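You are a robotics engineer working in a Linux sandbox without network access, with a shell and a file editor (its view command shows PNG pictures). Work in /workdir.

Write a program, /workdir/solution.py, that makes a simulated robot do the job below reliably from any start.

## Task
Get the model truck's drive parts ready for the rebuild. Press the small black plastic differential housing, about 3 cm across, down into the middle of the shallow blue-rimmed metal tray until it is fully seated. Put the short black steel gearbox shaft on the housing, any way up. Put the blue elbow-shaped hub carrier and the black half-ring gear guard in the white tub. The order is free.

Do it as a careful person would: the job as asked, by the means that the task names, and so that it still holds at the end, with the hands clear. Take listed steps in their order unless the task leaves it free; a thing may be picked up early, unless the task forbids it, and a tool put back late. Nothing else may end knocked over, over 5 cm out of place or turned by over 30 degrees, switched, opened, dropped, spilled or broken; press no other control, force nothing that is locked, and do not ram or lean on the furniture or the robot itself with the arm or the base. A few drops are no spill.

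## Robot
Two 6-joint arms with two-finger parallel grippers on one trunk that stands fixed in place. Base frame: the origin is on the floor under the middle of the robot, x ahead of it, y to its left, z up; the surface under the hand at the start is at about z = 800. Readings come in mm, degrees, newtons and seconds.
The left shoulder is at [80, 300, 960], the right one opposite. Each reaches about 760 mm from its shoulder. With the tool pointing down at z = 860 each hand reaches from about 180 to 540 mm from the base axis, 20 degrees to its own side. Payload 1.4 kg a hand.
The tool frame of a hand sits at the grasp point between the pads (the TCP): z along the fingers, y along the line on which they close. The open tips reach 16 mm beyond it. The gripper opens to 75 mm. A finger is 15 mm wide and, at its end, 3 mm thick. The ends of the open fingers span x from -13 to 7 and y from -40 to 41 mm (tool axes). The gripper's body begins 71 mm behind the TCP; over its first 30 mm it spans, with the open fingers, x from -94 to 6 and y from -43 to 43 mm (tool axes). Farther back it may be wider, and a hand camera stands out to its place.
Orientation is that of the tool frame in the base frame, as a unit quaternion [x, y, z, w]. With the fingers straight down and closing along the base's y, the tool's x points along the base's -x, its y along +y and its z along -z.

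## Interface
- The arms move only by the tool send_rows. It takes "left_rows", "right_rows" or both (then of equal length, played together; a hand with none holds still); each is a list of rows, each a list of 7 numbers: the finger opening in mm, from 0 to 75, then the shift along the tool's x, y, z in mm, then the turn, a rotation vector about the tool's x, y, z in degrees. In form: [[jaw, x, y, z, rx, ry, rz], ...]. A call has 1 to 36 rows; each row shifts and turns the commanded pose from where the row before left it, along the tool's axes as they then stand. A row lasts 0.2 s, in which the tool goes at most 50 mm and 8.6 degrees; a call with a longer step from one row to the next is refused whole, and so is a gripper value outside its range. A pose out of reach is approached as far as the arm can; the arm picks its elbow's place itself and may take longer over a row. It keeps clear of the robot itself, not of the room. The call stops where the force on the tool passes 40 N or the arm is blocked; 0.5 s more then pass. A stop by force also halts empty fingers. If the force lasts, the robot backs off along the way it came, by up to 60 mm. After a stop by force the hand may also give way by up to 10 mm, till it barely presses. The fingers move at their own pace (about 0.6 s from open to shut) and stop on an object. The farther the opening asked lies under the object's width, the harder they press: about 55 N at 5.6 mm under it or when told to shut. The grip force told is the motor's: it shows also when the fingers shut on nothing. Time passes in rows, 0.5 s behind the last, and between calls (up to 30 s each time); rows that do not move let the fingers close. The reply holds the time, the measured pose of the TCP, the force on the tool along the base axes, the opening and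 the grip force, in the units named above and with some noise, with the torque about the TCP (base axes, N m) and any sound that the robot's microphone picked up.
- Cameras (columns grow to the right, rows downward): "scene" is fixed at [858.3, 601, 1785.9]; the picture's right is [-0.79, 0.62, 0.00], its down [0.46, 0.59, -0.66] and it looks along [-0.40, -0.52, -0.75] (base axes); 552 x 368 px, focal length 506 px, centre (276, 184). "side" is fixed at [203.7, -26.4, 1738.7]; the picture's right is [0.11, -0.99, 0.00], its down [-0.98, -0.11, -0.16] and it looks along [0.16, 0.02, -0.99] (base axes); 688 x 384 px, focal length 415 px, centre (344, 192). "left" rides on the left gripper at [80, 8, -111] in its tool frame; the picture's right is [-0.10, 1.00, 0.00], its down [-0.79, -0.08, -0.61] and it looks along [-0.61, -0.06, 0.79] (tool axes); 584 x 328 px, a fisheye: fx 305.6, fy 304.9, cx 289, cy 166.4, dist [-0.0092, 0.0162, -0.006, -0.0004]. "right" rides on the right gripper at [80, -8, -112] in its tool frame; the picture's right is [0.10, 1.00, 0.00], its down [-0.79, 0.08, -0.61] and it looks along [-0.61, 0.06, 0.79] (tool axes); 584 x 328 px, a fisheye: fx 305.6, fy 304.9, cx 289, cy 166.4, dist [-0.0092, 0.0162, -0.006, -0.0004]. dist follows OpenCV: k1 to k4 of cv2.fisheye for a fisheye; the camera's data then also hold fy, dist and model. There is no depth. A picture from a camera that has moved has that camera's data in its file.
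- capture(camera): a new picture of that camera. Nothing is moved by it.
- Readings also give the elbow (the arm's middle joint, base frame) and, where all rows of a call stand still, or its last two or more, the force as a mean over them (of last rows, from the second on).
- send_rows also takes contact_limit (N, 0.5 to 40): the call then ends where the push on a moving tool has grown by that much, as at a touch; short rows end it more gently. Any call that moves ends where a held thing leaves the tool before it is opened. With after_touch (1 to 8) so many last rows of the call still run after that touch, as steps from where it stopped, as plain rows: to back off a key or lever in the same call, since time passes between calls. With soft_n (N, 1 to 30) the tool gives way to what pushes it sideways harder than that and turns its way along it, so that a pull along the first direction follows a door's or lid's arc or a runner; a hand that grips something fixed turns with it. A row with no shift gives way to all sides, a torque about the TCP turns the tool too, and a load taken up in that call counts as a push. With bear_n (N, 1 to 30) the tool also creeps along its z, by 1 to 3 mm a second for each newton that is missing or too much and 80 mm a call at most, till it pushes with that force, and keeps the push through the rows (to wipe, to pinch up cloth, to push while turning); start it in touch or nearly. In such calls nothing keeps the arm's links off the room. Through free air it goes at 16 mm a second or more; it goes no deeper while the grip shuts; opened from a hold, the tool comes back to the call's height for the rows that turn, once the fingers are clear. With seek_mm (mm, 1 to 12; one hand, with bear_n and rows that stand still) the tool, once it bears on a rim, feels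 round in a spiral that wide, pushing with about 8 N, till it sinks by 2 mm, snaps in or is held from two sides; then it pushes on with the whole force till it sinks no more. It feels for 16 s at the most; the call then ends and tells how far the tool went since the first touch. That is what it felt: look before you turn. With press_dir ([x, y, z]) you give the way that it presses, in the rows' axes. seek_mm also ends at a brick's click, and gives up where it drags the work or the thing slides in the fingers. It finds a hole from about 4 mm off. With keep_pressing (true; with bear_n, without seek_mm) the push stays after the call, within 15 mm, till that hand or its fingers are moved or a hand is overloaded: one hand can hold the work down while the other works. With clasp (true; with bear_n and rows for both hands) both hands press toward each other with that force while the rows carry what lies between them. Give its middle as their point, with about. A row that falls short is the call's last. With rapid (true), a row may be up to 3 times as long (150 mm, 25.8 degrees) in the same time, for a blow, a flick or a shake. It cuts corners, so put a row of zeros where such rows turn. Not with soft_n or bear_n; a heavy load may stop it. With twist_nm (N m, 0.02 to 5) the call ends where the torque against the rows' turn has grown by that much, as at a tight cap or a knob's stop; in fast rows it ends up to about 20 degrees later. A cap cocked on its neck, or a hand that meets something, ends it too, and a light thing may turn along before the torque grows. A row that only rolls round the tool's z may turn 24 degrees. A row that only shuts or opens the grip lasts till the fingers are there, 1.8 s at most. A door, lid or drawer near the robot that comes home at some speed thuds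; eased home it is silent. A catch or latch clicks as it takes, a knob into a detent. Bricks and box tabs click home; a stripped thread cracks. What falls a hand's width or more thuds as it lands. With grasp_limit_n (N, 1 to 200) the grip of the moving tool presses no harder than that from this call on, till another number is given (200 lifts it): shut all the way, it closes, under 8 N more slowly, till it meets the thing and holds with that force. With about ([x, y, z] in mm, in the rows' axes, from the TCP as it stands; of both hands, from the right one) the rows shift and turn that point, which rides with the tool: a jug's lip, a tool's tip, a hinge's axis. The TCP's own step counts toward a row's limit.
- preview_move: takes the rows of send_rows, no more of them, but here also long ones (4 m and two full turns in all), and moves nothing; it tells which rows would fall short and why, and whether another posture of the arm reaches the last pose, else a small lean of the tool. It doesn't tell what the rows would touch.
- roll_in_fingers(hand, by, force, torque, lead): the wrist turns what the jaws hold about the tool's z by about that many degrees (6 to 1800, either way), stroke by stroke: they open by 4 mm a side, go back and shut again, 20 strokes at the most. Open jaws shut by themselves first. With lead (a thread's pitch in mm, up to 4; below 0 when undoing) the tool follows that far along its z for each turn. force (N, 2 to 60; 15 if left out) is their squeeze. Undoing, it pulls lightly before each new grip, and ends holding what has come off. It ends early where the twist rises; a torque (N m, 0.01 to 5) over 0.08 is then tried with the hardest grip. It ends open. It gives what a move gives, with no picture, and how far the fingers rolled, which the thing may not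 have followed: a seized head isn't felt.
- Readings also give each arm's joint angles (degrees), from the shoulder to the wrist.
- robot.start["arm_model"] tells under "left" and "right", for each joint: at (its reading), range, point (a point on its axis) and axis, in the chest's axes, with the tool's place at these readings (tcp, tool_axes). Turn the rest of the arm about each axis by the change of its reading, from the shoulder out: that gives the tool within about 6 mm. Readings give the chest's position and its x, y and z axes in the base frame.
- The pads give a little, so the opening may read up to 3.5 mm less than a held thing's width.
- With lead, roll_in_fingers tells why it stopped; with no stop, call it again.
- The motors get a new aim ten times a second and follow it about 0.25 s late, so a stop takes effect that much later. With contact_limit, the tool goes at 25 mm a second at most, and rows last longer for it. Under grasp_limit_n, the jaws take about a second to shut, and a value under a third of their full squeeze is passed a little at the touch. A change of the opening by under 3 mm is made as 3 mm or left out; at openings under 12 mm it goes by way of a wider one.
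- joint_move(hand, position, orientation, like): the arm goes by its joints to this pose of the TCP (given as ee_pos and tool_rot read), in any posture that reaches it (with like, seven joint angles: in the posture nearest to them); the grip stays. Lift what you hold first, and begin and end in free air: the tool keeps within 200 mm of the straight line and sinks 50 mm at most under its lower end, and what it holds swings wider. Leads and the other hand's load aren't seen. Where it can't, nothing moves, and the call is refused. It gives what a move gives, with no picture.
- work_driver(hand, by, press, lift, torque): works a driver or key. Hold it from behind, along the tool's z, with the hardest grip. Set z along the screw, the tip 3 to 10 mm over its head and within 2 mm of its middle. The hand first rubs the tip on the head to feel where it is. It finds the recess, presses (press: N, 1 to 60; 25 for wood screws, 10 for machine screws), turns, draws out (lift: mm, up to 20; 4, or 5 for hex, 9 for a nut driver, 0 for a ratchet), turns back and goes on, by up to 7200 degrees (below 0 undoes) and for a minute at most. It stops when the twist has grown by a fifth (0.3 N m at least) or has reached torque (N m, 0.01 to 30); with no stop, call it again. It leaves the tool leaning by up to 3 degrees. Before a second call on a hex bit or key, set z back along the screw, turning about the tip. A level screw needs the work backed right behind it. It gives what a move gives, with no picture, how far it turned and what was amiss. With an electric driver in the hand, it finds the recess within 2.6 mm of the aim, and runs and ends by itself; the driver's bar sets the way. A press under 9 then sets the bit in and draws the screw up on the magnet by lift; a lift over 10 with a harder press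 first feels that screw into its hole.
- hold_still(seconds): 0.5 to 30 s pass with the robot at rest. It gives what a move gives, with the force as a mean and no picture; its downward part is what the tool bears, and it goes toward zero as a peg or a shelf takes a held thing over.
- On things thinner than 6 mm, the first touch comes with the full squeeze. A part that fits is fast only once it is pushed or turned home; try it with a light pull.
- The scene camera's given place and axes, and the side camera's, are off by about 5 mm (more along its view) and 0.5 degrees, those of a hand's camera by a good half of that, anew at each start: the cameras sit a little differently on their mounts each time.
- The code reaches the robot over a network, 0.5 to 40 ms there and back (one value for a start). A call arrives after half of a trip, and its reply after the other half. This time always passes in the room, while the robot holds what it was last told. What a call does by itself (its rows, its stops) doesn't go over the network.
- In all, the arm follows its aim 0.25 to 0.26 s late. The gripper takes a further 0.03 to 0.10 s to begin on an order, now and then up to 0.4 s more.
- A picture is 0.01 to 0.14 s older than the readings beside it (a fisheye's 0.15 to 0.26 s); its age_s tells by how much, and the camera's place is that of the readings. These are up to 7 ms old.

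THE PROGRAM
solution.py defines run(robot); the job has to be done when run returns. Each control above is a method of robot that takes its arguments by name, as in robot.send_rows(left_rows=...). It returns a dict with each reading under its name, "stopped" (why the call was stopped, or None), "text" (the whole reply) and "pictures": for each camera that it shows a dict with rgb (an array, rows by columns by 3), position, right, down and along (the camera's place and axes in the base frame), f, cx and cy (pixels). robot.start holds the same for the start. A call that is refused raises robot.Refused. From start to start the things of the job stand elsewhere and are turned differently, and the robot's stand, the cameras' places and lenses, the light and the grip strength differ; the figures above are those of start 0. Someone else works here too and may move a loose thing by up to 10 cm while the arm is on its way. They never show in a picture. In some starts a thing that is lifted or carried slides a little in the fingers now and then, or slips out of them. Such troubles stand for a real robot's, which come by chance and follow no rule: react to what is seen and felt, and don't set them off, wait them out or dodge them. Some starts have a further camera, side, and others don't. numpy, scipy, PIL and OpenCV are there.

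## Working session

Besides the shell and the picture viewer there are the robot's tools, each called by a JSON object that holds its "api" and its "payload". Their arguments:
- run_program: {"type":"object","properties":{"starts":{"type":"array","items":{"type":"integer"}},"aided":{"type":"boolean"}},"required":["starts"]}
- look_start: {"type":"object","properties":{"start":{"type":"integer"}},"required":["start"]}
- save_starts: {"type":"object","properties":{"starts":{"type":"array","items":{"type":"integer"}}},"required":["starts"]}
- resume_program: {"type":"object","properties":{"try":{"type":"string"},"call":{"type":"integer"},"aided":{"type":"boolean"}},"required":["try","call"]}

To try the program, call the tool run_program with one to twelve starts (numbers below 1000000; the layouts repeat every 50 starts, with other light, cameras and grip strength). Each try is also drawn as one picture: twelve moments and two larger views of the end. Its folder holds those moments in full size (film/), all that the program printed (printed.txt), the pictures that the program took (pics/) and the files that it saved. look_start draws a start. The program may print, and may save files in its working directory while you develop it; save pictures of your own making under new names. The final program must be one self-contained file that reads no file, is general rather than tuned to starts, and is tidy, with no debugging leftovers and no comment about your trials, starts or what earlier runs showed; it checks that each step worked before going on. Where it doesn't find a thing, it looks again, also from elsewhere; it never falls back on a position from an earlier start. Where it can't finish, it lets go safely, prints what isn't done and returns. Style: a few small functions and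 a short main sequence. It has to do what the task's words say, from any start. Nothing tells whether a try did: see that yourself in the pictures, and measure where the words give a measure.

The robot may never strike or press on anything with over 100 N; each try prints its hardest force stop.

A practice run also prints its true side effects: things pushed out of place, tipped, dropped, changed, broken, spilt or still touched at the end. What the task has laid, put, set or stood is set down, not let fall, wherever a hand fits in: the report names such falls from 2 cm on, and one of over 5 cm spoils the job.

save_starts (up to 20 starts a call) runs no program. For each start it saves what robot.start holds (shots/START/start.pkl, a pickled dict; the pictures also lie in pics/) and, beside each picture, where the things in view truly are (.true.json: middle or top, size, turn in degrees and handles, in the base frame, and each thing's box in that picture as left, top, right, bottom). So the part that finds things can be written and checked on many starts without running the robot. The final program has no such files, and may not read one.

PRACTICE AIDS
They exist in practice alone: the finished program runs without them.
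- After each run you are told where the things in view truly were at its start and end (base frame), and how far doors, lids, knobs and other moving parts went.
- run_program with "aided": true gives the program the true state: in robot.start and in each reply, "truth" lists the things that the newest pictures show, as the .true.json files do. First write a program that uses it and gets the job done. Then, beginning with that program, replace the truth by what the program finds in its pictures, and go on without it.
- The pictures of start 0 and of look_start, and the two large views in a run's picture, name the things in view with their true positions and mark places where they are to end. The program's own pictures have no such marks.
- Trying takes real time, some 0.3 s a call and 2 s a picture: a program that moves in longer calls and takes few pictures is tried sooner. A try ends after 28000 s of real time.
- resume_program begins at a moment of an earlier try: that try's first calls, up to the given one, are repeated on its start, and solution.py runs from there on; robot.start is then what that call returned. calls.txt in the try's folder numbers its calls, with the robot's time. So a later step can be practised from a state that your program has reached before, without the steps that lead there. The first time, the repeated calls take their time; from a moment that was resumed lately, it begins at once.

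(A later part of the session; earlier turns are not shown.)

```bash
cd /workdir; cat src/a_base.py src/b_arm.py
```

```text
"""Seats the differential housing in the tray, lays the shaft on it and puts the hub carrier and gear guard in the tub.

Each arm first calibrates itself from the pictures of its hand camera. Things are found by fitting their outlines.
Lengths are in mm and angles in degrees. A thing's pose is (x, y, z of its foot, yaw); a hand's is (position, axes).
"""
from collections import Counter, namedtuple

import cv2
import numpy as np
from scipy.optimize import least_squares
from scipy.spatial import cKDTree
from scipy.spatial.transform import Rotation

TABLE = 800.0
X, Y, Z = range(3)
UP = np.array([0.0, 0.0, 1.0])


class Setback(Exception):
    """A step did not go as planned and has to be planned anew."""


class Stopped(Setback):
    """The robot ended a move early."""


# ---------------------------------------------------------------- shapes

def turn(axis, degrees):
    a, i, j = np.radians(degrees), (axis + 1) % 3, (axis + 2) % 3
    R = np.zeros(np.shape(a) + (3, 3))
    R[..., axis, axis] = 1
    R[..., i, i] = R[..., j, j] = np.cos(a)
    R[..., j, i], R[..., i, j] = np.sin(a), -np.sin(a)
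    return R


def apply(R, v):
    return (R @ np.asarray(v, float)[..., None])[..., 0]


def wrap(degrees):
    return (degrees + 180) % 360 - 180


def ramp(value, zero, one):
    return np.clip((value - zero) / (one - zero), 0, 1)


def grid(*axes):
    return np.stack(np.meshgrid(*axes, indexing='ij'), -1).reshape(-1, len(axes)).astype(float)


def arc(radius, x=0.0, y=0.0, angles=range(0, 360, 45)):
    return np.c_[x + radius * np.cos(np.radians(angles)), y + radius * np.sin(np.radians(angles))]


def prism(outline, low, high, taper=1.0):
    """Corners of an upright convex piece; taper scales its foot."""
    xy = np.reshape(outline, (-1, 2)).astype(float)
    return np.r_[np.c_[xy * taper, np.full(len(xy), low)], np.c_[xy, np.full(len(xy), high)]]


def rod(start, end, radius, y, z):
    return prism(arc(radius, y, z), start, end)[:, [2, 0, 1]]


def wall(line, high, thick, taper=1.0):
    return [prism(np.r_[arc(thick / 2, *a), arc(thick / 2, *b)][::2], 0, high, taper) for a, b in zip(line, line[1:])]


def placed(pieces, pose):
    R = turn(Z, pose[3])
    return [piece @ R.T + pose[:3] for piece in pieces]


def compose(pose, local):
    """The poses that are given relative to another pose."""
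    local = np.asarray(local, float)
    return np.concatenate([pose[..., :3] + apply(turn(Z, pose[..., 3]), local[..., :3]), pose[..., 3:] + local[..., 3:]], -1)


def relative(pose, origin):
    return np.concatenate([apply(turn(Z, -origin[..., 3]), pose[..., :3] - origin[..., :3]),
                           wrap(pose[..., 3:4] - origin[..., 3:4])], -1)


TRAY_RIM = np.reshape([-29.6, -28.3, 29.1, -15.4, 35.5, -8.5, 37.2, 16.6, 31, 22.3, -30.4, 23, -36.3, 16.9, -36.1, -23.6], (-1, 2))
TUB_RIM = arc(57, angles=range(0, 360, 15))
TRAY_FLOOR, TUB_FLOOR, TUB_FLOOR_RADIUS = 2.0, 4.0, 47.0
OUTLINES = {
    'tub': [prism(TUB_RIM, 66, 67)],
    'tray': [prism(TRAY_RIM, 0, 11.8, 0.91)],
    'carrier': [prism([-19.8, 8.9, 3.9, 9.2, 5.8, 17.1, -17.8, 17], 0, 18.9), rod(-3.5, 18.4, 7.4, -8.3, 8.3),
                prism([-15, 10.7, -15.5, -3.3, -6, -10.8, 7.4, -6.6, 1.5, 10.3], 0, 17.4), prism(arc(2.5, -6.8, -14.1), 10.4, 17.9)],
    'guard': wall(arc(19.6, 4.5, -5.7, np.linspace(-12, 209, 8)), 17, 2.6) + [
        prism([-24.3, -20.9, -20.3, 10.2, -11.4, 19.2, 1.4, 20.5, 4.3, -0.5], 0, 2.5),
        prism([3.3, 19.9, 16.3, 11.6, 21.7, -8.2, -0.3, 1.1], 0, 8.4)],
    'housing': [np.array([(-11.9, -3.4, 0), (13, -4.4, 0), (7.7, 7.8, 0), (-9.7, 1.9, 0), (10.6, 9.1, 3.5), (0, -5.6, 3.9),
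                          (-10.1, -5.1, 13.4), (15.9, -6.5, 12.4), (12.4, 5.3, 12.8), (-11.2, 4.6, 10.9)]),
                prism([-14.9, -3, -7.2, -3.2, 0.2, 7.2, -14, 5.3], 0, 6.2),
                prism(arc(1.7, -10.1, -8.5), 6.9, 11.4), prism(arc(1.7, 3.1, 6.5), 0, 12.1)],
    'shaft': [rod(-13.2, -3.6, 4.7, 0, 5), rod(-15.3, 16.1, 1.3, 0, 4.4), rod(9.6, 12.1, 2.5, 0, 8.2)],
}
SOLIDS = dict(OUTLINES, tub=wall(np.r_[TUB_RIM, TUB_RIM[:1]], 67, 3, 0.86),
              tray=wall(np.r_[TRAY_RIM, TRAY_RIM[:1]] * 0.96, 13, 3, 0.91))
SCREENS = dict(OUTLINES, tub=[prism(TUB_RIM, 0, 67, 0.86)], tray=[])
TRAY_MOUTH = [prism(TRAY_RIM * [0.9, 0.86] - [0, 0.3], 11.5, 12)]
RADIUS = {name: max(np.hypot(*piece[:, :2].T).max() for piece in pieces) for name, pieces in OUTLINES.items()}

# A finger's sections along the tool's z: how far back it reaches along x, and how thick it is.
FINGER = np.array([(-68, -82, 34), (-50, -72, 25), (-32, -41, 16), (-12, -24, 8), (4, -12, 4), (16, -1, 2)])
BOXES = np.array([[(-94, -45, -260), (1, 45, -61)], [(0, -16, -129), (74, 16, -113)], [(74, -24, -135), (106, 24, -102)]])
TIP = np.array([2.5, 0.0, 13.0])


def hand_pieces(opening):
    """Both fingers and the gripper's body, in tool axes."""
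    h = opening / 2
    return [np.array([(x, side * y, z) for z, back, thick in pair for x in (back, 6) for y in (h, h + thick)])
            for pair in zip(FINGER, FINGER[1:]) for side in (1, -1)] + [grid(*BOXES[0].T)]


def edge_points(pieces):
    """Points a few millimetres apart along the edges of the pieces."""
    points = [np.linspace(piece, np.roll(piece, 1, 0), 12).reshape(-1, 3) for piece in pieces]
    points = np.vstack(points)
    return points[np.unique((points / 5).round(), axis=0, return_index=True)[1]]


# ---------------------------------------------------------------- arms

SIDE = {'left': 1, 'right': -1}
LINKS, WRIST_TO_TCP = np.array([264.0, 252.3, 73.8]), np.array([44.0, 0.0, 166.5])
LOW, HIGH = np.array([-100, -20, 14, -68, -78, -112]), np.array([100, 150, 152, 98, 78, 112])
FRICTION = np.array([0.33, 0.6, 0.45, 0.4, 0.25, 0.3])
STIFFNESS = np.array([80, 80, 80, 10, 10, 10]) * 1000.0
HAND_WEIGHT_AT = np.array([-40.0, 0.0, -117.0])
FLEX, PLAY = np.array([0, 12, 3, 23, 0, 0]) * 1e-4, np.array([0, 0, 0, 0.12, 0.24, 0.14])
BACKLASH = np.array([0.14, 0, 0, 0, 0, 0])
BODY_FRONT = 180.0


def shoulder(hand):
    return np.array([60.0, 300.0 * SIDE[hand], 960.0])


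def forward(hand, q):
    """The tool's pose at these angles of the joints: swing, lift, bend, pitch, wave, roll."""
    swing, lift, bend, pitch, wave, roll = np.moveaxis(q, -1, 0)
    slopes = np.radians(np.stack([lift, lift - bend, lift - bend - pitch], -1))
    wrist = np.stack([20 + np.cos(slopes) @ LINKS, 0 * swing, np.sin(slopes) @ LINKS], -1)
    R = turn(Z, swing) @ turn(Y, bend + pitch - lift) @ turn(Z, wave) @ turn(Y, 90) @ turn(Z, roll)
    return shoulder(hand) + apply(turn(Z, swing), wrist) + R @ WRIST_TO_TCP, R


def inverse(hand, p, R):
    """The joint angles for a pose; out of reach, the arm is straight."""
    w = p - R @ WRIST_TO_TCP - shoulder(hand)
    swing = np.arctan2(w[..., 1], w[..., 0])
    L = turn(Z, -np.degrees(swing)) @ R
    dip, (a, b, c) = np.arctan2(L[..., 2, 2], L[..., 0, 2]), LINKS
    r, z = np.hypot(w[..., 0], w[..., 1]) - 20 - c * np.cos(dip), w[..., 2] - c * np.sin(dip)
    bend = np.arccos(np.clip((r * r + z * z - a * a - b * b) / (2 * a * b), -1, 1))
    lift = np.arctan2(z, r) + np.arctan2(b * np.sin(bend), a + b * np.cos(bend))
    unrolled = L[..., 0, :] * np.sin(dip)[..., None] - L[..., 2, :] * np.cos(dip)[..., None]
    roll = np.arctan2(-unrolled[..., 1], unrolled[..., 0])
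    return np.degrees(np.stack([swing, lift, bend, lift - bend - dip, np.arcsin(L[..., 1, 2]), roll], -1))


def levers(hand, q, point):
    """How far a point of the tool rises for a radian of each joint."""
    p, R = forward(hand, q[..., None, :] + np.eye(7, 6, -1) * 0.01)
    height = (p + R @ point)[..., 2]
    return (height[..., 1:] - height[..., :1]) / np.radians(0.01)


def sag(hand, q):
    """What the hand's weight adds to the joints' readings by flex and play."""
    lever = levers(hand, q, HAND_WEIGHT_AT)
    return -lever * FLEX - np.tanh(lever / 8) * PLAY


def pointing(stance):
    """The tool's pose for a stance: the fingertips' x, y and z, the heading, and the fingers' tilt towards it."""
    R = turn(Z, stance[..., 3]) @ turn(Y, 180 - stance[..., 4])
    return stance[..., :3] - R @ TIP, R


class Arm:
    """One arm: its calibrated kinematics, and moves that allow for the friction of its soft joints."""

    def __init__(self, robot, hand):
        self.robot, self.hand, self.jaw, self.load, self.q = robot, hand, 75.0, None, np.zeros(6)
        self.read(robot.start)
        self.reset_aim()
        (p, R), picture = forward(hand, self.motors), robot.start['pictures'][hand]
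        self.home, self.warmth = self.motors, wood_warmth(picture)
        self.mount = R.T @ (picture['position'] - p), R.T @ np.transpose([picture[key] for key in ('right', 'down', 'along')])
        self.correct(np.zeros(15))

    def correct(self, errors):
        """Takes on the errors of the joints' zeros, of the hand's place at home, and of the camera's turn and place."""
        self.errors, self.offset = errors, errors[:6]
        self.shift = errors[6:9] + forward(self.hand, self.home)[0] - self.bent(self.home)[0]
        self.lens = self.mount[0] + errors[12:]
        self.lens_axes = Rotation.from_rotvec(errors[9:12], degrees=True).as_matrix() @ self.mount[1]

    def read(self, reply):
        self.motors = inverse(self.hand, np.array(reply[self.hand + '_ee_pos']),
                              Rotation.from_quat(reply[self.hand + '_tool_rot']).as_matrix())
        self.q = np.clip(self.q, self.motors - BACKLASH, self.motors + BACKLASH)
        self.opening = reply[self.hand + '_opening']

    def reset_aim(self):
        self.aim, self.lag = self.motors, np.array([-FRICTION, FRICTION])

    def bent(self, q):
        return forward(self.hand, q + self.offset + sag(self.hand, q + self.offset))

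    def pose(self):
        p, R = self.bent(self.q)
        return p + self.shift, R

    def camera(self, q):
        p, R = self.bent(q)
        return p + self.shift + R @ self.lens, R @ self.lens_axes

    def stance(self):
        p, R = self.pose()
        heading = np.degrees(np.arctan2(-R[0, 1], R[1, 1]))
        forwards, _, up = turn(Z, -heading) @ R[:, 2]
        return np.r_[p + R @ TIP, heading, np.degrees(np.arctan2(forwards, -up))]

    def joints(self, stance):
        p, R = pointing(stance)
        q = inverse(self.hand, p - self.shift, R)
        return q - sag(self.hand, q) - self.offset

    def margin(self, stance):
        """About how many degrees are left to a joint's limit, or till the camera meets the robot's body."""
        p, R = pointing(stance)
        q = inverse(self.hand, p - self.shift, R) - self.offset
        return np.minimum(np.minimum(q - LOW, HIGH - q).min(-1), ((p + R @ self.lens)[..., 0] - BODY_FRONT) / 2)

    def raised(self, stance, height):
        """A stance above another, drawn in towards the shoulder where it would be out of reach."""
        above = stance + [0, 0, height, 0, 0]
        inward = shoulder(self.hand)[:2] - stance[..., :2]
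        stretch = ramp(inverse(self.hand, *pointing(above - [*self.shift, 0, 0]))[..., 2:3], 30, 14)
        above[..., :2] += stretch * height ** 2 / 400 * inward / np.linalg.norm(inward, axis=-1, keepdims=True)
        return above

    def route(self, corners):
        """Stances along straight lines from here through the corners, turning the way that the wrist allows."""
        corners = np.vstack([self.stance(), corners])
        x, y = (corners[:, :2] - shoulder(self.hand)[:2]).T
        bearing = np.degrees(np.arctan2(y, x))
        corners[:, 3] = bearing + wrap(corners[:, 3] - bearing)
        return np.vstack([np.linspace(a, b, int(np.abs((b - a) / [24, 24, 24, 4.5, 4.5]).max()) + 2)[1:]
                          for a, b in zip(corners, corners[1:])])

    def steps(self, path, step):
        """Joint angles along a path, in steps that a row allows."""
        steps = []
        for start, end in zip(path, path[1:]):
            p, R = forward(self.hand, np.linspace(start, end, 5))
            angle = np.degrees(Rotation.from_matrix(R[:-1].transpose(0, 2, 1) @ R[1:]).magnitude().max())
            count = np.ceil(4 * max(np.linalg.norm(np.diff(p, axis=0), axis=1).max() / step, angle / 7, 0.01))
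            steps += list(np.linspace(start, end, int(count) + 1)[1:])
        return steps

    def send(self, aims, still=0, **options):
        p, R = forward(self.hand, np.array([self.aim, *self.steps([self.aim, *aims], 45)]))
        back = R[:-1].transpose(0, 2, 1)
        rows = np.c_[np.full(len(back), self.jaw), apply(back, np.diff(p, axis=0)),
                     Rotation.from_matrix(back @ R[1:]).as_rotvec(degrees=True)].tolist()
        rows += [[self.jaw, 0, 0, 0, 0, 0, 0]] * still
        for i in range(0, len(rows), 36):
            reply = self.robot.send_rows(**{self.hand + '_rows': rows[i:i + 36]}, **options)
            if reply['stopped'] or 'out of reach' in reply['text']:
                self.read(reply)
                self.reset_aim()
                raise Stopped(f"the {self.hand} arm stopped: {reply['stopped'] or 'out of reach'}")
        self.read(reply)
        self.aim = aims[-1]

    def go(self, corners, step=40, still=0):
        """Passes through stances, aiming ahead of each joint by the lag that it last showed."""
        targets = np.clip(self.joints(self.route(corners)), LOW - 3, HIGH + 3)
        lag, last, way, aims = self.aim - self.q, self.q, np.zeros(6, int), []
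        for q in self.steps([self.q, *targets], step):
            going = np.abs(q - last) > 0.06
            self.q = np.where(going & (np.sign(q - last) != way), last, self.q)
            way = np.where(going, np.sign(q - last), way).astype(int)
            lag = np.where(going, self.lag[(way > 0) * 1, range(6)], lag)
            last = np.where(going, q, last)
            aims.append(last + lag)
        self.send(aims, still)
        for j in np.flatnonzero(way):
            self.lag[int(way[j] > 0), j] = np.clip(self.aim[j] - self.q[j], -2.5, 2.5)

    def land(self, stance, tolerance):
        """Comes down slowly on a stance, and lifts to try again if the fingertips end too far aside."""
        for tries_left in (3, 2, 1, 0):
            self.go(stance, step=0.6)
            x, y, z = (self.stance() - stance)[:3]
            TRACE('land', x, y, z)
            if np.hypot(x, y) > tolerance and tries_left:
                self.go(self.raised(stance, 9), step=1.5)
            elif z < tolerance:
                break

    def press(self, force):
        """Pushes straight down with the fingertips, as near to the force as the joints' springs allow, and eases off."""
        rest, bend = self.aim, -np.degrees(levers(self.hand, self.q + self.offset, TIP) * force / STIFFNESS)
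        aims = rest + np.linspace(0, 1, 16)[:, None] * bend
        p = forward(self.hand, aims)[0]
        allowed = ((np.linalg.norm(p - p[0], axis=1) < 75) & (np.abs(aims - rest).max(1) < 14)
                   & (aims > LOW - 3).all(1) & (aims < HIGH + 3).all(1))
        aims = aims[:max(np.cumprod(allowed).sum(), 1)]
        self.send(aims, still=3)
        TRACE('pressed', self, force * (len(aims) - 1) / 15)
        self.send(aims[::-1])

    def grip(self, jaw, **options):
        self.jaw = float(jaw)
        self.send([self.aim], still=2, **options)

    def look(self):
        return View(self, self.robot.capture(camera=self.hand)['pictures'][self.hand])
```

```bash
cd /workdir; cat src/c_see.py
```

```text
# ---------------------------------------------------------------- pictures

def blur(image, sigma):
    return cv2.GaussianBlur(image, (0, 0), sigma)


def wood_warmth(picture):
    """The ratio of red to blue that a camera gives the table, which fills most of its first picture."""
    red, _, blue = blur(picture['rgb'].astype(np.float32) + 1, 1.5).reshape(-1, 3).T
    warmth = (red / blue)[red > np.percentile(red, 40)]
    counts, edges = np.histogram(np.log(warmth), 24, (0.15, 1.1))
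    return np.median(warmth[np.abs(np.log(warmth) - edges[counts.argmax()] - 0.02) < 0.1])


class View:
    """A hand camera's picture, with the camera's place and maps of what is not bare wood."""

    def __init__(self, arm, picture):
        self.picture, self.hand, self.q = picture, arm.hand, arm.q
        (self.at, self.axes), (p, R) = arm.camera(self.q), arm.pose()
        self.free = 1 - self.paint([piece @ R.T + p for piece in hand_pieces(arm.opening)], 3)
        self.held = {arm.load.name: compose(arm.stance()[:4], arm.load.pose)} if arm.load else {}
        self.maps = self.colour_maps(arm.warmth)

    def lens_curve(self, angle):
        return np.polyval([*self.picture['dist'][::-1], 1], np.minimum(angle ** 2, 1.5))

    def pixels(self, points):
        c, v = self.picture, (points - self.at) @ self.axes
        r = np.hypot(v[..., 0], v[..., 1]) + 1e-9
        angle = np.arctan2(r, v[..., 2])
        uv = v[..., :2] * (angle * self.lens_curve(angle) / r)[..., None]
        return (uv * [c['f'], c['fy']] + [c['cx'], c['cy']]).astype(np.float32)

    def rays(self, pixels):
        """Directions in the camera's own axes."""
        c = self.picture
        uv = (pixels - [c['cx'], c['cy']]) / [c['f'], c['fy']]
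        r = np.hypot(*uv.T) + 1e-9
        angle = r / self.lens_curve(r / self.lens_curve(r))
        return np.c_[uv * (np.sin(angle) / r)[:, None], np.cos(angle)]

    def paint(self, pieces, border=0):
        mask = np.zeros(self.picture['rgb'].shape[:2], np.float32)
        for piece in pieces:
            if ((piece - self.at) @ self.axes[:, 2]).max() > 0:
                outline = self.pixels((piece[:, None] + piece).reshape(-1, 3) / 2)
                cv2.fillConvexPoly(mask, cv2.convexHull(outline.round().astype(np.int32)), 1)
        return cv2.dilate(mask, np.ones((2 * border + 1,) * 2))

    def colour_maps(self, usual):
        rgb = self.picture['rgb'].astype(np.float32) + 1
        red, blue, soft = rgb[..., 0], rgb[..., 2], blur(rgb, 1.5)
        warmth, grey = soft[..., 0] / soft[..., 2], usual / 1.45
        wood = np.median(soft[(np.abs(warmth / usual - 1) < 0.1) & (soft[..., 0] > 60)], axis=0)
        bare = (np.abs(warmth * wood[2] / wood[0] - 1) < 0.18) & (soft[..., 0] > 0.45 * wood[0])
        bare = cv2.erode(bare.astype(np.float32), np.ones((5, 5)))[..., None]
        ground = (blur(rgb * bare, 6) + 0.01 * wood) / (blur(bare, 6)[..., None] + 0.01)
        tint = 3 * red - 2 * blue * ground[..., 0] / ground[..., 2]
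        unlike_wood = ramp(tint / blur(red, 0.8), 0.7, 0.15)
        blueness = ramp((blue * grey - 1.3 * red) / wood[0], 0.05, 0.25)
        return {'cover': np.maximum(ramp(red / ground[..., 0], 0.78, 0.3), unlike_wood), 'blue': blueness, 'light': rgb.max(2),
                'white': unlike_wood * (1 - blueness) * ramp(blue / wood[2], 0.6, 1.0),
                'black': unlike_wood * (1 - blueness) * ramp(red / ground[..., 0], 0.65, 0.45)}

    def evidence(self, name, things):
        """Where the picture could show this thing, how far the other things let each pixel count, and where it has the thing's colour."""
        others = {other: pose for other, pose in {**things, **self.held}.items() if other != name}
        seen = self.maps['white' if name == 'tub' else 'cover'].copy()
        free = self.free * (1 - self.paint([piece for other in others for piece in placed(SCREENS[other], others[other])], 2))
        if name == 'tub':
            free *= 1 - self.maps['black']
        if 'tray' in others:
            inside = self.paint(placed(TRAY_MOUTH, others['tray'])) > 0
            if (inside * free).sum() > 50:
                light = self.maps['light'] / np.median(self.maps['light'][inside * free > 0])
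                unlike_floor = np.maximum(ramp(light, 0.7, 0.45), ramp(light, 1.3, 1.6)) * (1 - self.maps['blue']) * inside
                seen[inside] = cv2.morphologyEx(unlike_floor, cv2.MORPH_CLOSE, np.ones((5, 5)))[inside]
            free *= np.maximum(inside, 1 - self.paint(placed(OUTLINES['tray'], others['tray']), 2))
        return np.dstack([seen, free, self.maps[COLOURS.get(name, ['cover'])[0]]])

    def sample(self, image, points):
        return cv2.remap(image, self.pixels(points), None, cv2.INTER_LINEAR)


class Patch:
    """An undistorted cut-out of a view's evidence around a point."""

    def __init__(self, view, evidence, centre, radius):
        distance = np.linalg.norm(centre - view.at)
        along = (centre - view.at) / distance
        right = np.cross(view.axes[:, 1], along)
        right /= np.linalg.norm(right)
        self.at, self.axes = view.at, np.c_[right, np.cross(along, right), along]
        self.f = min(view.picture['f'], 45 * distance / radius)
        self.half = int(radius * self.f / distance)
        v, u = np.mgrid[-self.half:self.half + 1, -self.half:self.half + 1] / self.f
        self.points = view.at + np.dstack([u, v, np.ones_like(u)]) @ self.axes.T
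        self.seen, self.free, self.colour = np.moveaxis(view.sample(evidence, self.points), -1, 0)

    def draw(self, pieces):
        size = 2 * self.half + 1
        image = np.zeros((4 * size, 4 * size), np.uint8)
        for piece in pieces:
            v = (piece - self.at) @ self.axes
            uv = (v[:, :2] / np.maximum(v[:, 2:], 10) * self.f + self.half) * 4 + 1.5
            cv2.fillConvexPoly(image, cv2.convexHull((uv * 16).astype(np.int32)), 255, shift=4)
        return blur(cv2.resize(image, (size, size), interpolation=cv2.INTER_AREA).astype(np.float32) / 255, 0.9)

    def compare(self, name, pose):
        """How badly the thing's outline and colour match at this pose, and how much of the outline is in sight."""
        drawn = self.draw(placed(OUTLINES[name], pose))
        near = cv2.dilate(drawn, np.ones((self.half // 4 | 1,) * 2))
        error = (drawn - self.seen) ** 2 * self.free
        areas = [((part * self.free).sum() + 1, part) for part in (drawn, near - drawn)]
        outline = sum((error * part).sum() / area for area, part in areas)
        colour = (drawn * self.free * self.colour).sum() / areas[0][0]
        in_sight = min(area / (part.sum() + 3) for area, part in areas)
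        return outline + 0.3 * (ramp(colour, COLOURS[name][1], 0) + ramp(in_sight, 0.45, 0.25)), in_sight


def patches(shown, name, pose, count, least=0.45):
    """Cut-outs from the nearest views that have the thing in sight; shown pairs views with their evidence."""
    centre, chosen = np.vstack(placed(OUTLINES[name], pose)).mean(0), []
    for view, evidence in sorted(shown, key=lambda pair: np.linalg.norm(pair[0].at - centre)):
        patch = Patch(view, evidence, centre, RADIUS[name] * 1.2 + 8)
        if patch.compare(name, pose)[1] > least:
            chosen.append(patch)
        if len(chosen) == count:
            break
    return chosen


def mismatch(cutouts, name, pose):
    return np.mean([patch.compare(name, pose)[0] for patch in cutouts]) + 0.1 / len(cutouts) if cutouts else 1.0


def fit(cutouts, name, start, spread=(10, 10, 30)):
    """The pose near the start, and at its height, at which the thing's outline matches the cut-outs best."""
    def misfit(change):
        pieces = placed(OUTLINES[name], start + np.insert(change, 2, 0))
        return np.concatenate([((p.draw(pieces) - p.seen) * p.free).ravel() for p in cutouts] + [change / spread])
    change = np.zeros(3)
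    for _ in range(12):
        J = np.array([(misfit(change + d) - misfit(change - d)) / (2 * d.sum()) for d in np.diag([0.4, 0.4, 1.5])])
        step = np.linalg.solve(J @ J.T, -J @ misfit(change))
        change += 1.3 * step
        if np.abs(step).max() < 0.1:
            break
    return start + np.insert(change, 2, 0)


def best_turn(cutouts, name, spot):
    """The thing's best mismatch and pose on a spot, whichever way it is turned."""
    middle, score = np.r_[BLOB_MIDDLE.get(name, (0, 0)), 0, 0], lambda pose: mismatch(cutouts, name, pose)
    for tries in (1, 3):
        turned = compose(spot + grid([0], [0], [0], range(0, 360, 360 if name == 'tub' else 20)), -middle)
        pose = min((fit(cutouts, name, guess) for guess in sorted(turned, key=score)[:tries]), key=score)
        spot = compose(pose, middle)
    return score(pose), pose


def mosaic(shown, points):
    """The evidence of all views at these points, nearer views counting more."""
    total, weights = np.zeros((3, *points.shape[:-1]), np.float32), 1e-3
    for view, evidence in shown:
        values = np.moveaxis(view.sample(evidence, points), -1, 0)
        weight = values[1] * (300 / np.linalg.norm(points - view.at, axis=-1)) ** 4
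        total, weights = total + weight * values, weights + weight
    return total / weights


def search(views, name, things):
    """Looks for a thing all over the work area. Gives its pose, or None."""
    shown = [(view, view.evidence(name, things)) for view in views]
    height = np.vstack(OUTLINES[name])[:, 2].mean()
    points = grid(np.arange(140, 790, 3), np.arange(-360, 360, 3), [TABLE + height]).reshape(-1, 240, 3)
    (seen, _, colour), size = mosaic(shown, points), RADIUS[name] / 9
    blobs = (blur(seen, size) - 1.3 * blur(seen, 2.5 * size)) * np.sqrt(blur(colour, 2.5 * size))
    peaks = (blobs == cv2.dilate(blobs, np.ones((9, 9)))) & (blobs > 0.003) & (np.abs(points[..., 1]) < 340)
    score, pose = MATCH[name], None
    for spot in [np.array([x, y, TABLE, 0]) for x, y, _ in points[peaks][np.argsort(-blobs[peaks])[:8]]]:
        if score > 0.15:
            score, pose = min((score, pose), best_turn(patches(shown, name, spot, 4), name, spot), key=lambda pair: pair[0])
    TRACE('search', name, score, pose)
    return pose if pose is None else fit(patches(shown, name, pose, 6), name, pose)


def refit(views, name, start, things):
    """The pose near the start that the views give a thing, and how badly the last of them matches; None if it is out of sight."""
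    cutouts = [patches([(view, view.evidence(name, things))], name, start, 1, 0.25) for view in views]
    pose = fit(sum(cutouts, []), name, start, (5, 5, 15))
    TRACE('refit', name, start, pose, mismatch(cutouts[-1], name, pose), len(views))
    return pose, mismatch(cutouts[-1], name, pose) if cutouts[-1] else None


BLOB_MIDDLE = {'shaft': (-7, 0), 'guard': (-4, 6), 'carrier': (-4, 0)}
COLOURS = {'tub': ('white', 0.5), 'tray': ('blue', 0.1), 'carrier': ('blue', 0.3), 'guard': ('black', 0.22),
           'housing': ('black', 0.15), 'shaft': ('black', 0.06)}
MATCH = {'tub': 0.3, 'tray': 0.25, 'carrier': 0.3, 'guard': 0.35, 'housing': 0.3, 'shaft': 0.3}


# ---------------------------------------------------------------- calibration

# Likely errors of an arm: its joints' zeros, its place, its camera's turn and place; and those of a single reading.
PRIOR = np.repeat([0.3, 4, 2, 0.3, 2.5], 3)
JITTER = np.array([0.07, 0.03, 0.03, 0.05, 0.1, 0.05])
OPEN_TIPS = np.array([[4.6, 39.4, 13.3], [4.6, -39.4, 13.3]])


def feature_pairs(views):
    """Features seen in two views: the numbers of both views, and the rays from both."""
    sift, features, pairs = cv2.SIFT_create(contrastThreshold=0.02), [], []
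    for view in views:
        grey = (255 * (cv2.cvtColor(view.picture['rgb'], cv2.COLOR_RGB2GRAY) / 255) ** 0.7).astype(np.uint8)
        keys, marks = sift.detectAndCompute(grey, cv2.erode(view.free.astype(np.uint8), np.ones((15, 15))))
        features.append((view.rays(np.array([key.pt for key in keys]) - 0.25), np.sqrt(marks / marks.sum(1, keepdims=True))))
    for a, (rays_a, marks_a) in enumerate(features):
        for b, (rays_b, marks_b) in enumerate(features[:a]):
            likeness = marks_a @ marks_b.T
            best, (second, first) = likeness.argmax(1), np.partition(likeness, -2, 1)[:, -2:].T
            good = (1 - first < 0.56 * (1 - second)) & (likeness.argmax(0)[best] == np.arange(len(best)))
            pairs.append(np.c_[np.tile([a, b], (good.sum(), 1)), rays_a[good], rays_b[best[good]]])
    return np.vstack(pairs)


def fingertip_rays(arm, views):
    """The directions in which an arm's camera sees its open fingertips: they stay covered in all its pictures."""
    covered = np.percentile([view.maps['cover'] for view in views], 20, axis=0) > 0.5
    pixels = np.argwhere(cv2.morphologyEx(covered.astype(np.uint8), cv2.MORPH_OPEN, np.ones((3, 3))))[:, ::-1]
    view = views[0]
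    tips = [np.average(pixels, 0, (np.hypot(*(pixels - near).T) < 25) * np.exp((near[1] - pixels[:, 1]) / 3))
            for near in view.pixels(view.at + (OPEN_TIPS - arm.lens) @ arm.lens_axes @ view.axes.T)]
    return view.rays(np.array(tips))


def crossing(pairs, at, axes):
    """The angle by which the two rays of each pair miss each other, and the point where they come closest."""
    a, b = pairs[:, :2].astype(int).T
    u, v, base = apply(axes[a], pairs[:, 2:5]), apply(axes[b], pairs[:, 5:]), at[b] - at[a]
    m, n, normal = np.cross(base, u), np.cross(base, v), np.cross(u, v)
    miss = np.degrees((m * v).sum(1) / np.sqrt((m * m + n * n).sum(1)))
    return miss, at[a] + u * ((n * normal).sum(1) / ((normal * normal).sum(1) + 1e-9))[:, None]


def sightings(views, things):
    """The things as single views show them: the numbers of the view and of the thing, and the ray to its foot."""
    rows = []
    for k, (name, pose) in enumerate(things.items()):
        for i, view in enumerate(views):
            cutouts = patches([(view, view.evidence(name, things))], name, pose, 1, 0.75)
            ray = (fit(cutouts, name, pose, (10, 10, 0.01))[:3] - view.at) @ view.axes
            if np.linalg.norm(ray) < 450 and mismatch(cutouts, name, [*view.at + view.axes @ ray, pose[3]]) < 0.35:
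                rows.append([i, k, *ray / np.linalg.norm(ray)])
    return np.reshape(rows, (-1, 5))


def scatter(sights, at, axes):
    """How far each ray to a thing's foot passes from the point on the table where all rays to that foot meet."""
    i, k = sights[:, :2].astype(int).T
    ways = apply(axes[i], sights[:, 2:])
    lengths = (TABLE - at[i, 2]) / ways[:, 2]
    weights = (k[:, None] == k) * (ways[:, 2] / lengths) ** 2
    feet = weights @ (at[i] + ways * lengths[:, None]) / weights.sum(1, keepdims=True)
    return np.cross(ways, feet - at[i]).ravel()


def calibrate(arms, views, pairs, things):
    """Finds the arms' errors that make the views agree with each other; roughly at first, finely once things are known."""
    readings, sights, shared = np.array([view.q for view in views]), sightings(views, things), len(arms) * len(PRIOR)
    owned = [np.array([view.hand == arm.hand for view in views]) for arm in arms]
    tips = np.vstack([fingertip_rays(arm, [view for view in views if view.hand == arm.hand]) for arm in arms])

    def cameras(unknowns):
        q = readings + np.resize(unknowns[shared:], readings.shape) * JITTER
        at, axes = np.zeros((len(views), 3)), np.zeros((len(views), 3, 3))
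        for arm, own, errors in zip(arms, owned, unknowns[:shared].reshape(len(arms), -1)):
            arm.correct(errors * PRIOR)
            at[own], axes[own] = arm.camera(q[own])
        return at, axes

    def cost(unknowns, scale):
        at, axes = cameras(unknowns)
        ways = np.vstack([(OPEN_TIPS - arm.lens) @ arm.lens_axes for arm in arms])
        at_tips = np.cross(tips, ways / np.linalg.norm(ways, axis=1, keepdims=True)).ravel()
        miss = np.r_[crossing(pairs, at, axes)[0] / scale, scatter(sights, at, axes) / (4 * scale), np.tile(at_tips / 0.002, 8)]
        return np.r_[np.sign(miss) * np.sqrt(2 * np.log1p(miss ** 2 / 2)), unknowns]

    unknowns = np.concatenate([arm.errors / PRIOR for arm in arms])
    for scale in (0.25,) if things else (2, 0.7, 0.25):
        unknowns = least_squares(cost, unknowns, args=(scale,), method='lm', ftol=1e-4).x
    pairs = pairs[np.abs(crossing(pairs, *cameras(unknowns))[0]) < 0.5]
    unknowns = least_squares(cost, np.r_[unknowns, np.zeros(readings.size)], args=(0.08,), method='lm', ftol=1e-3).x
    at, axes = cameras(unknowns)
    for i, view in enumerate(views):
        view.at, view.axes = at[i], axes[i]
    miss, points = crossing(pairs, at, axes)
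    TRACE('calibrate', unknowns[:shared].reshape(2, -1) * PRIOR, len(sights))
    return points[np.abs(miss) < 0.15]
```

```bash
cd /workdir; cat src/d_plan.py src/e_job.py
```

```text
# ---------------------------------------------------------------- planning

def grasps(*rows):
    """Rows of the fingertips' x, y, z and heading in the thing's frame and its width there, each also turned round."""
    return np.array([(x, y, z, heading + flip, width) for x, y, z, heading, width in rows for flip in (0, 180)], float)


GRASPS = {'carrier': grasps((-3, 1, 8, 0, 31), (-7, 13, 8, 90, 24)),
          'guard': grasps(*[(*arc(19.6, 4.5, -5.7, [angle])[0], 13, angle + 90, 4) for angle in range(20, 200, 40)]),
          'housing': grasps((0, 1.5, 5, 0, 14.3)),
          'shaft': grasps((-8, 0, 5, 0, 8.8))}
BASES = {'carrier': 'tub', 'guard': 'tub', 'housing': 'tray', 'shaft': 'housing'}
SHAFT_SEAT = np.array([4, -0.5, 12.5, 180])
TILTS = np.array([0, 10, 20, 27, 34, 40, 45])
PLAY_TO_TAKE, PLAY_TO_LEAVE, HOVER = 16, 8, 70
Load = namedtuple('Load', 'name pose tilt width')


def clearance(stances, opening, points):
    """How far the hand stays from the points at each stance."""
    gaps = []
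    for chunk in np.array_split(stances, len(stances) // 200 + 1):
        p, R = pointing(chunk)
        v = np.moveaxis((points - p[:, None]) @ R, -1, 0)
        back, thick = (np.interp(v[Z], FINGER[:, 0], column) for column in FINGER.T[1:])
        beyond = [[np.maximum(0.7 * (back - v[X]), v[X] - 6), 0.9 * (np.abs(v[Y]) - opening / 2 - thick), np.abs(v[Z] + 26) - 42]]
        beyond += [[np.maximum(low[i] - v[i], v[i] - high[i]) for i in range(3)] for low, high in BOXES]
        beyond = np.array(beyond, np.float32)
        gap = np.linalg.norm(np.maximum(beyond, 0), axis=1) + np.minimum(beyond.max(1), 0)
        gaps.append(gap.min((0, 2), initial=50))
    return np.concatenate(gaps)


def distance(points, others):
    """The level distance from each point to the nearest of the others."""
    return cKDTree(others[:, :2]).query(points[..., :2])[0]


def stances_for(poses, grasp, tilts):
    tips = compose(np.reshape(poses, (-1, 4)), grasp[:4])
    return np.c_[np.repeat(tips, np.size(tilts), 0), np.tile(tilts, len(tips))]


def effort(scene, arm, name, poses, holds, tilts, play):
    """What it costs the arm to hold the thing at each pose, by each grasp, at each tilt; infinite where it can't."""
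    points, costs = scene.obstacles(name), []
    points = points[distance(points, poses) < 60 + 2 * (points[:, 2] - TABLE)]
    for grasp in holds:
        stances = stances_for(poses, grasp, tilts)
        margin = np.minimum(arm.margin(stances), arm.margin(arm.raised(stances, HOVER)) + 3)
        gap = np.full(len(stances), -np.inf)
        gap[margin > 0] = clearance(stances[margin > 0], grasp[4] + play, points)
        cost = 6 * np.exp(-np.maximum(margin, 0) / 7) + 12 * np.exp(-np.maximum(gap, -5) / 4) + (stances[:, 4] / 35) ** 2
        costs.append(np.where(gap > -5, cost, np.inf).reshape(len(poses), -1))
    return np.stack(costs, 1)


def tub_places(scene, name):
    """Poses in the tub, best on its floor and beside what is already there, and a cost for each."""
    outline = edge_points(OUTLINES[name]) * [1, 1, 0]
    poses = grid(range(-30, 31, 6), range(-30, 31, 6), [TUB_FLOOR], range(0, 360, 20))
    feet = poses[:, None, :3] + outline @ turn(Z, poses[:, 3]).transpose(0, 2, 1)
    inside = np.hypot(feet[..., 0], feet[..., 1]).max(1) < TUB_FLOOR_RADIUS - 2
    poses, feet = poses[inside], feet[inside]
    costs = 2 * ramp(np.hypot(*feet.mean(1)[:, :2].T), 25, 0)
    for other, pose in scene.stowed.items():
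        on_top = distance(feet, edge_points(placed(OUTLINES[other], pose))).min(1) < 2
        poses[on_top, 2] += 12
        costs = 3.0 * on_top
    drops = ((2, 0), (8, 1), (15, 3), (28, 15), (40, 30))
    return np.vstack([poses + [0, 0, drop, 0] for drop, _ in drops]), np.concatenate([costs + cost for _, cost in drops])


def end_places(scene, name):
    """Poses in which the thing may end, relative to its base, and a cost for each."""
    if name == 'housing':
        return grid([0], [0], [TRAY_FLOOR], range(0, 360, 10)), 0
    return (SHAFT_SEAT[None], 0) if name == 'shaft' else tub_places(scene, name)


def free_places(scene, name):
    """Poses on bare table, well away from other things, from which the thing can be taken anew."""
    spots = grid(range(280, 480, 20), range(-160, 161, 20), [TABLE], [0])
    room = distance(spots, scene.obstacles(name))
    spots = spots[np.argsort(np.hypot(spots[:, 0] - 380, spots[:, 1]) / 8 - np.minimum(room, 70))[:4]]
    return (spots[:, None] + grid([0], [0], [0], range(0, 360, 15))).reshape(-1, 4)


def plan(scene, name, aside_only=False):
    """The arm, grasp and tilt for the thing's next move, and its base and place: where it ends, or on the table on the way."""
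    base, spots, options = BASES[name], free_places(scene, name), []
    ends, penalty = end_places(scene, name)

    def reach(arm, holds, tilts):
        aside = effort(scene, arm, name, spots, holds, tilts, PLAY_TO_TAKE)
        if aside_only:
            return aside + np.inf, aside
        home = effort(scene, arm, name, compose(scene.things[base], ends), holds, tilts, PLAY_TO_LEAVE)
        return home + np.reshape(penalty, (-1, 1, 1)), aside

    tables = {arm: reach(arm, GRASPS[name], TILTS) for arm in scene.arms}
    onward = np.min([(aside + (0 if aside_only else home.min(0))).min((1, 2)) for home, aside in tables.values()], 0)
    for arm in [arm for arm in scene.arms if arm.load] or scene.arms:
        if arm.load:
            holds, tilts, taking = np.r_[relative(np.zeros(4), arm.load.pose), arm.load.width][None], [arm.load.tilt], 0
            home, aside = reach(arm, holds, tilts)
        else:
            holds, tilts, (home, aside) = GRASPS[name], TILTS, tables[arm]
            taking = effort(scene, arm, name, scene.things[name][None], holds, tilts, PLAY_TO_TAKE)
            taking += [[3 * scene.failures[arm.hand, *grasp]] for grasp in holds]
        for target, places, costs in ((base, ends, home), (None, spots, aside + onward[:, None, None] + 3)):
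            i, j, k = np.unravel_index((costs + taking).argmin(), costs.shape)
            options.append(((costs + taking).min(), arm, holds[j], tilts[k], target, places[i]))
    cost, *choice = min(options, key=lambda option: option[0])
    TRACE('plan', name, cost, *choice)
    if np.isinf(cost):
        raise Setback(f'the {name} cannot be brought to the {base}')
    return choice


def vantage(arm, spot):
    """The stance from which the arm's camera looks down on a spot most steeply."""
    x, y = spot[:2] - shoulder(arm.hand)[:2]
    above = np.r_[spot[:2], TABLE + 105, np.degrees(np.arctan2(y, x))]
    stances = np.array([[*compose(above, [-back, 0, 0, 0]), tilt]
                        for tilt, back in ((0, 13), (10, 32), (18, 50), (25, 70), (30, 90), (30, 130), (30, 200))])
    return stances[np.argmax(np.minimum(arm.margin(stances), 4))]


# ---------------------------------------------------------------- finding things

# Stances of the left hand; the right hand's are their mirror images.
PARKED = np.array([290, 390, 940, 20, 0])
SURVEY = np.array([(330, 230, 967, -30, 0), (230, 100, 957, -50, -5), (300, -10, 937, -15, 5), (420, -40, 937, 10, 20),
                   (500, 40, 937, -40, 20), (480, 160, 947, -90, 10), (380, 130, 917, -130, 5), (350, 50, 910, -75, 25),
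                   (430, 80, 910, -25, 35), (400, 100, 910, 40, 10), (450, 150, 927, 0, 10), (300, 150, 910, 10, 20)])


def mirrored(arm, stance):
    return stance * [1, SIDE[arm.hand], 1, SIDE[arm.hand], 1]


class Scene:
    """The arms, and what is known about the table."""

    def __init__(self, robot):
        self.arms = [Arm(robot, hand) for hand in SIDE]
        self.things, self.stowed, self.clutter = {}, {}, np.zeros((0, 3))
        self.pressed, self.failures = False, Counter()

    def obstacles(self, name=None):
        pieces = [placed(SOLIDS[other], pose) for other, pose in self.things.items() if other != name]
        if 'tub' in self.things:
            pieces += [placed(SOLIDS[other], compose(self.things['tub'], pose)) for other, pose in self.stowed.items()]
        return np.vstack([self.clutter, *map(edge_points, pieces)])

    def missing(self):
        held = [arm.load.name for arm in self.arms if arm.load]
        return [name for name in OUTLINES if name not in [*self.things, *self.stowed, *held]]

    def in_tray(self, name):
        return 'tray' in self.things and (np.abs(relative(self.things[name], self.things['tray'])[:2]) < [34, 24]).all()


def glide(scene, arm, stance):
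    """Takes the hand to a stance by the lowest way that clears everything."""
    start, points = arm.stance(), scene.obstacles()
    for height in range(int(TABLE + 45), 950, 15):
        corners = [arm.raised(end, max(height - end[2], 0)) for end in (start, stance)]
        route = arm.route(corners)
        route = route[route[:, 2] > height - 3]
        under = points[distance(points, route) < 55] if len(route) else points[:0]
        if clearance(route, 40, points).min(initial=50) > 18 and under[:, 2].max(initial=0) < route[:, 2].min(initial=height) - 28:
            break
    arm.go([*corners, stance], still=2)


def park(scene, arm):
    if np.linalg.norm((arm.stance() - mirrored(arm, PARKED))[:3]) > 30:
        glide(scene, arm, mirrored(arm, PARKED))


def travel(scene, arm, stance):
    park(scene, scene.arms[arm is scene.arms[0]])
    glide(scene, arm, stance)


def look_from(scene, arm, stance):
    travel(scene, arm, stance)
    return arm.look()


def find_missing(scene, views):
    for name in scene.missing():
        pose = search(views, name, scene.things)
        if pose is not None:
            scene.things[name] = pose
            pose[2] += TRAY_FLOOR * (name != 'tray' and scene.in_tray(name))


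def map_clutter(scene, views, points):
    """Notes what else covers the table, and the points that rise above it there."""
    shown = [(view, view.evidence('clutter', scene.things)) for view in views]
    cells = grid(range(150, 830, 8), range(-420, 420, 8), [TABLE])
    cells = cells[mosaic(shown, cells[None])[0][0] > 0.7] + 6 * UP
    points = points[(points[:, 2] > TABLE + 12) & (points[:, 2] < TABLE + 200) & (points[:, 0] > 450)]
    points = points[(distance(points, cells) < 6) & (cKDTree(points).query(points, 3)[0][:, 2] < 12)]
    known = scene.obstacles()
    scene.clutter = np.vstack([part[distance(part, known) > 10] for part in (cells, points)])


def survey(scene):
    """Looks over the table with both hands, calibrates the arms, and finds the things."""
    views = [look_from(scene, arm, mirrored(arm, stance)) for arm in scene.arms for stance in SURVEY]
    pairs = feature_pairs(views)
    for _ in range(2):
        points, scene.things = calibrate(scene.arms, views, pairs, scene.things), {}
        find_missing(scene, views)
    map_clutter(scene, views, points)
    TRACE('survey', scene)


def look_again(scene, names):
    """Looks from more and more places till it has found the things. Gives those that stay missing."""
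    views, arms = [], sorted(scene.arms, key=lambda arm: -arm.stance()[0])
    for arm, stances in zip(arms + arms[::-1], [SURVEY[[2, 3, 5, 7, 10]]] * 2 + [SURVEY[[1, 4, 6, 9, 11]]] * 2):
        if set(names) & set(scene.missing()):
            views += [look_from(scene, arm, mirrored(arm, stance)) for stance in stances]
            find_missing(scene, views)
    return [name for name in names if name in scene.missing()]


def locate(scene, name, views):
    """Corrects a thing's pose by new pictures. What lies in the tray goes with the tray."""
    old, moved = scene.things[name], [other for other in scene.things if other == name or name == 'tray' and scene.in_tray(other)]
    new, badness = refit(views, name, old, scene.things)
    if badness is None:
        return
    poses = {other: compose(new, relative(scene.things.pop(other), old)) for other in moved}
    if badness > 0.6 or np.linalg.norm((new - old)[:2]) > 10:
        raise Setback(f'the {name} is not where it was')
    scene.things.update(poses)


def inspect(scene, arm, name):
    """Looks down on a thing with this hand and then the other, and corrects its pose."""
    arms = sorted(scene.arms, key=lambda other: other is not arm)
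    views = [look_from(scene, other, vantage(other, scene.things[name])) for other in arms]
    locate(scene, name, views)
    return views


# ---------------------------------------------------------------- the job

GRIP_FORCE, PRESS_FORCE = 14, 28
STAGES = (HOVER, 30, 18, 10)


def approach(scene, arm, guide, target, heights, tolerance):
    """Comes down on a stance in stages; at each, a look at the guiding thing corrects the target."""
    views = []
    travel(scene, arm, arm.raised(target(), heights[0] + 15))
    for height in heights:
        arm.go(arm.raised(target(), height), step=max(height / 8, 1), still=1)
        if guide:
            views.append(arm.look())
            locate(scene, guide, views[-2:])
    arm.go(arm.raised(target(), 10), step=8) if heights[-1] > 10 else None
    arm.land(target(), tolerance)


def let_go(arm, width):
    bottom, arm.load = arm.stance(), None
    arm.grip(width + PLAY_TO_LEAVE)
    arm.go(arm.raised(bottom, 20), step=2.5)


def pick(scene, arm, name, grasp, tilt):
    arm.jaw, delicate = grasp[4] + PLAY_TO_TAKE, BASES[name] != 'tub'
    scene.failures[arm.hand, *grasp] += 1
    approach(scene, arm, 'tray' if scene.in_tray(name) else name, lambda: stances_for(scene.things[name], grasp, tilt)[0],
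             STAGES if delicate else STAGES[:2], 2.5)
    ahead, _, above, _ = relative(arm.stance()[:4], compose(scene.things.pop(name), grasp[:4]))
    arm.grip(0, grasp_limit_n=GRIP_FORCE)
    TRACE('gripped', arm, name, grasp, ahead, above)
    if arm.opening < 1.5 or abs(arm.opening - grasp[4]) > 4:
        let_go(arm, grasp[4] + 8)
        raise Setback(f'missed the {name}')
    arm.load = Load(name, relative(np.zeros(4), grasp[:4]) - [ahead, 0, above, 0], tilt, grasp[4])
    arm.go(arm.raised(arm.stance(), 30), step=8, still=1)
    TRACE('lifted', arm, arm.look())
    scene.failures[arm.hand, *grasp] -= 1


def place(scene, arm, base, pose):
    """Sets the load down at a pose that is given relative to a base, or to the room if there is none."""
    load = arm.load

    def end():
        return compose(scene.things[base], pose) if base else pose

    def target():
        return stances_for(end(), relative(np.zeros(4), load.pose), load.tilt)[0] - [0, 0, base != 'housing', 0, 0]

    if base == 'tub':
        locate(scene, base, [look_from(scene, arm, vantage(arm, scene.things[base]))])
        approach(scene, arm, base, target, [95 - pose[2]], 4)
    else:
        approach(scene, arm, 'tray' if base == 'housing' else base, target, STAGES if base else STAGES[1:2], 1.3 if base else 5)
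    TRACE('placed', arm, load.name)
    if base == 'tray':
        arm.go(arm.stance() - [0, 0, 3, 0, 0], step=1)
        arm.press(PRESS_FORCE)
    scene.pressed = base == 'tray' or scene.pressed and load.name != 'housing'
    scene.things[load.name] = compose(arm.stance()[:4], load.pose) * [1, 1, 0, 1] + [0, 0, end()[2], 0]
    let_go(arm, load.width)
    if base == 'tub':
        scene.stowed[load.name] = relative(scene.things.pop(load.name), scene.things[base]) * [1, 1, 0, 1] + [0, 0, TUB_FLOOR, 0]
        arm.go(arm.raised(arm.stance(), 70), step=15)
    arm.jaw = 75.0
    TRACE('released', arm, load.name)


def check_tub(scene, arm, name):
    """The thing's colour has to show in the tub; if the wall hides it, it must not be anywhere else."""
    views, seen = inspect(scene, arm, 'tub'), 0
    for view in views:
        mouth = 1 - cv2.dilate(1 - view.paint(placed(OUTLINES['tub'], scene.things['tub'])), np.ones((9, 9)))
        seen += (mouth * view.free * view.maps[COLOURS[name][0]]).sum()
    TRACE('in tub', name, seen)
    if seen < 40:
        pose = scene.stowed.pop(name)
        if look_again(scene, [name]):
            scene.stowed[name] = pose


def check_housing(scene, arm):
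    locate(scene, 'housing', inspect(scene, arm, 'tray'))


def check_shaft(scene, arm):
    views = inspect(scene, arm, 'tray')
    TRACE('shaft', views)


def is_done(scene, name, tolerance=2.5):
    if BASES[name] == 'tub':
        return name in scene.stowed
    if name not in scene.things or BASES[name] not in scene.things:
        return False
    x, y, z, _ = relative(scene.things[name], scene.things[BASES[name]])
    return scene.pressed and np.hypot(x, y) < tolerance if name == 'housing' else z > 5


def advance(scene, name):
    """Brings the thing one move nearer to its place, and checks how it has come to lie."""
    lost = look_again(scene, (name, BASES[name]))
    if lost:
        raise Setback('cannot see the ' + ' or the '.join(lost))
    arm, grasp, tilt, base, pose = plan(scene, name)
    if not arm.load:
        pick(scene, arm, name, grasp, tilt)
    place(scene, arm, base, pose)
    if base == 'tub':
        check_tub(scene, arm, name)
    elif base == 'tray':
        check_housing(scene, arm)
    elif base == 'housing':
        check_shaft(scene, arm)


def recover(scene):
    """After a stop, lifts a low hand into free air, where its aim can be known again, and notes what has slipped out."""
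    for arm in scene.arms:
        if arm.load and arm.opening < 1.5:
            arm.load = None
        if arm.stance()[2] < TABLE + 100:
            arm.go(arm.raised(arm.stance(), 50), step=10, still=2)
            arm.reset_aim()


def attempt(scene, step, *details):
    try:
        step(scene, *details)
    except Stopped as stop:
        print(stop)
        recover(scene)
    except Setback as setback:
        print(setback)


def run(robot):
    scene = Scene(robot)
    survey(scene)
    for name in ('guard', 'carrier', 'housing', 'shaft'):
        for _ in range(5):
            if not is_done(scene, name):
                attempt(scene, advance, name)
    for arm in scene.arms:
        park(scene, arm)
```

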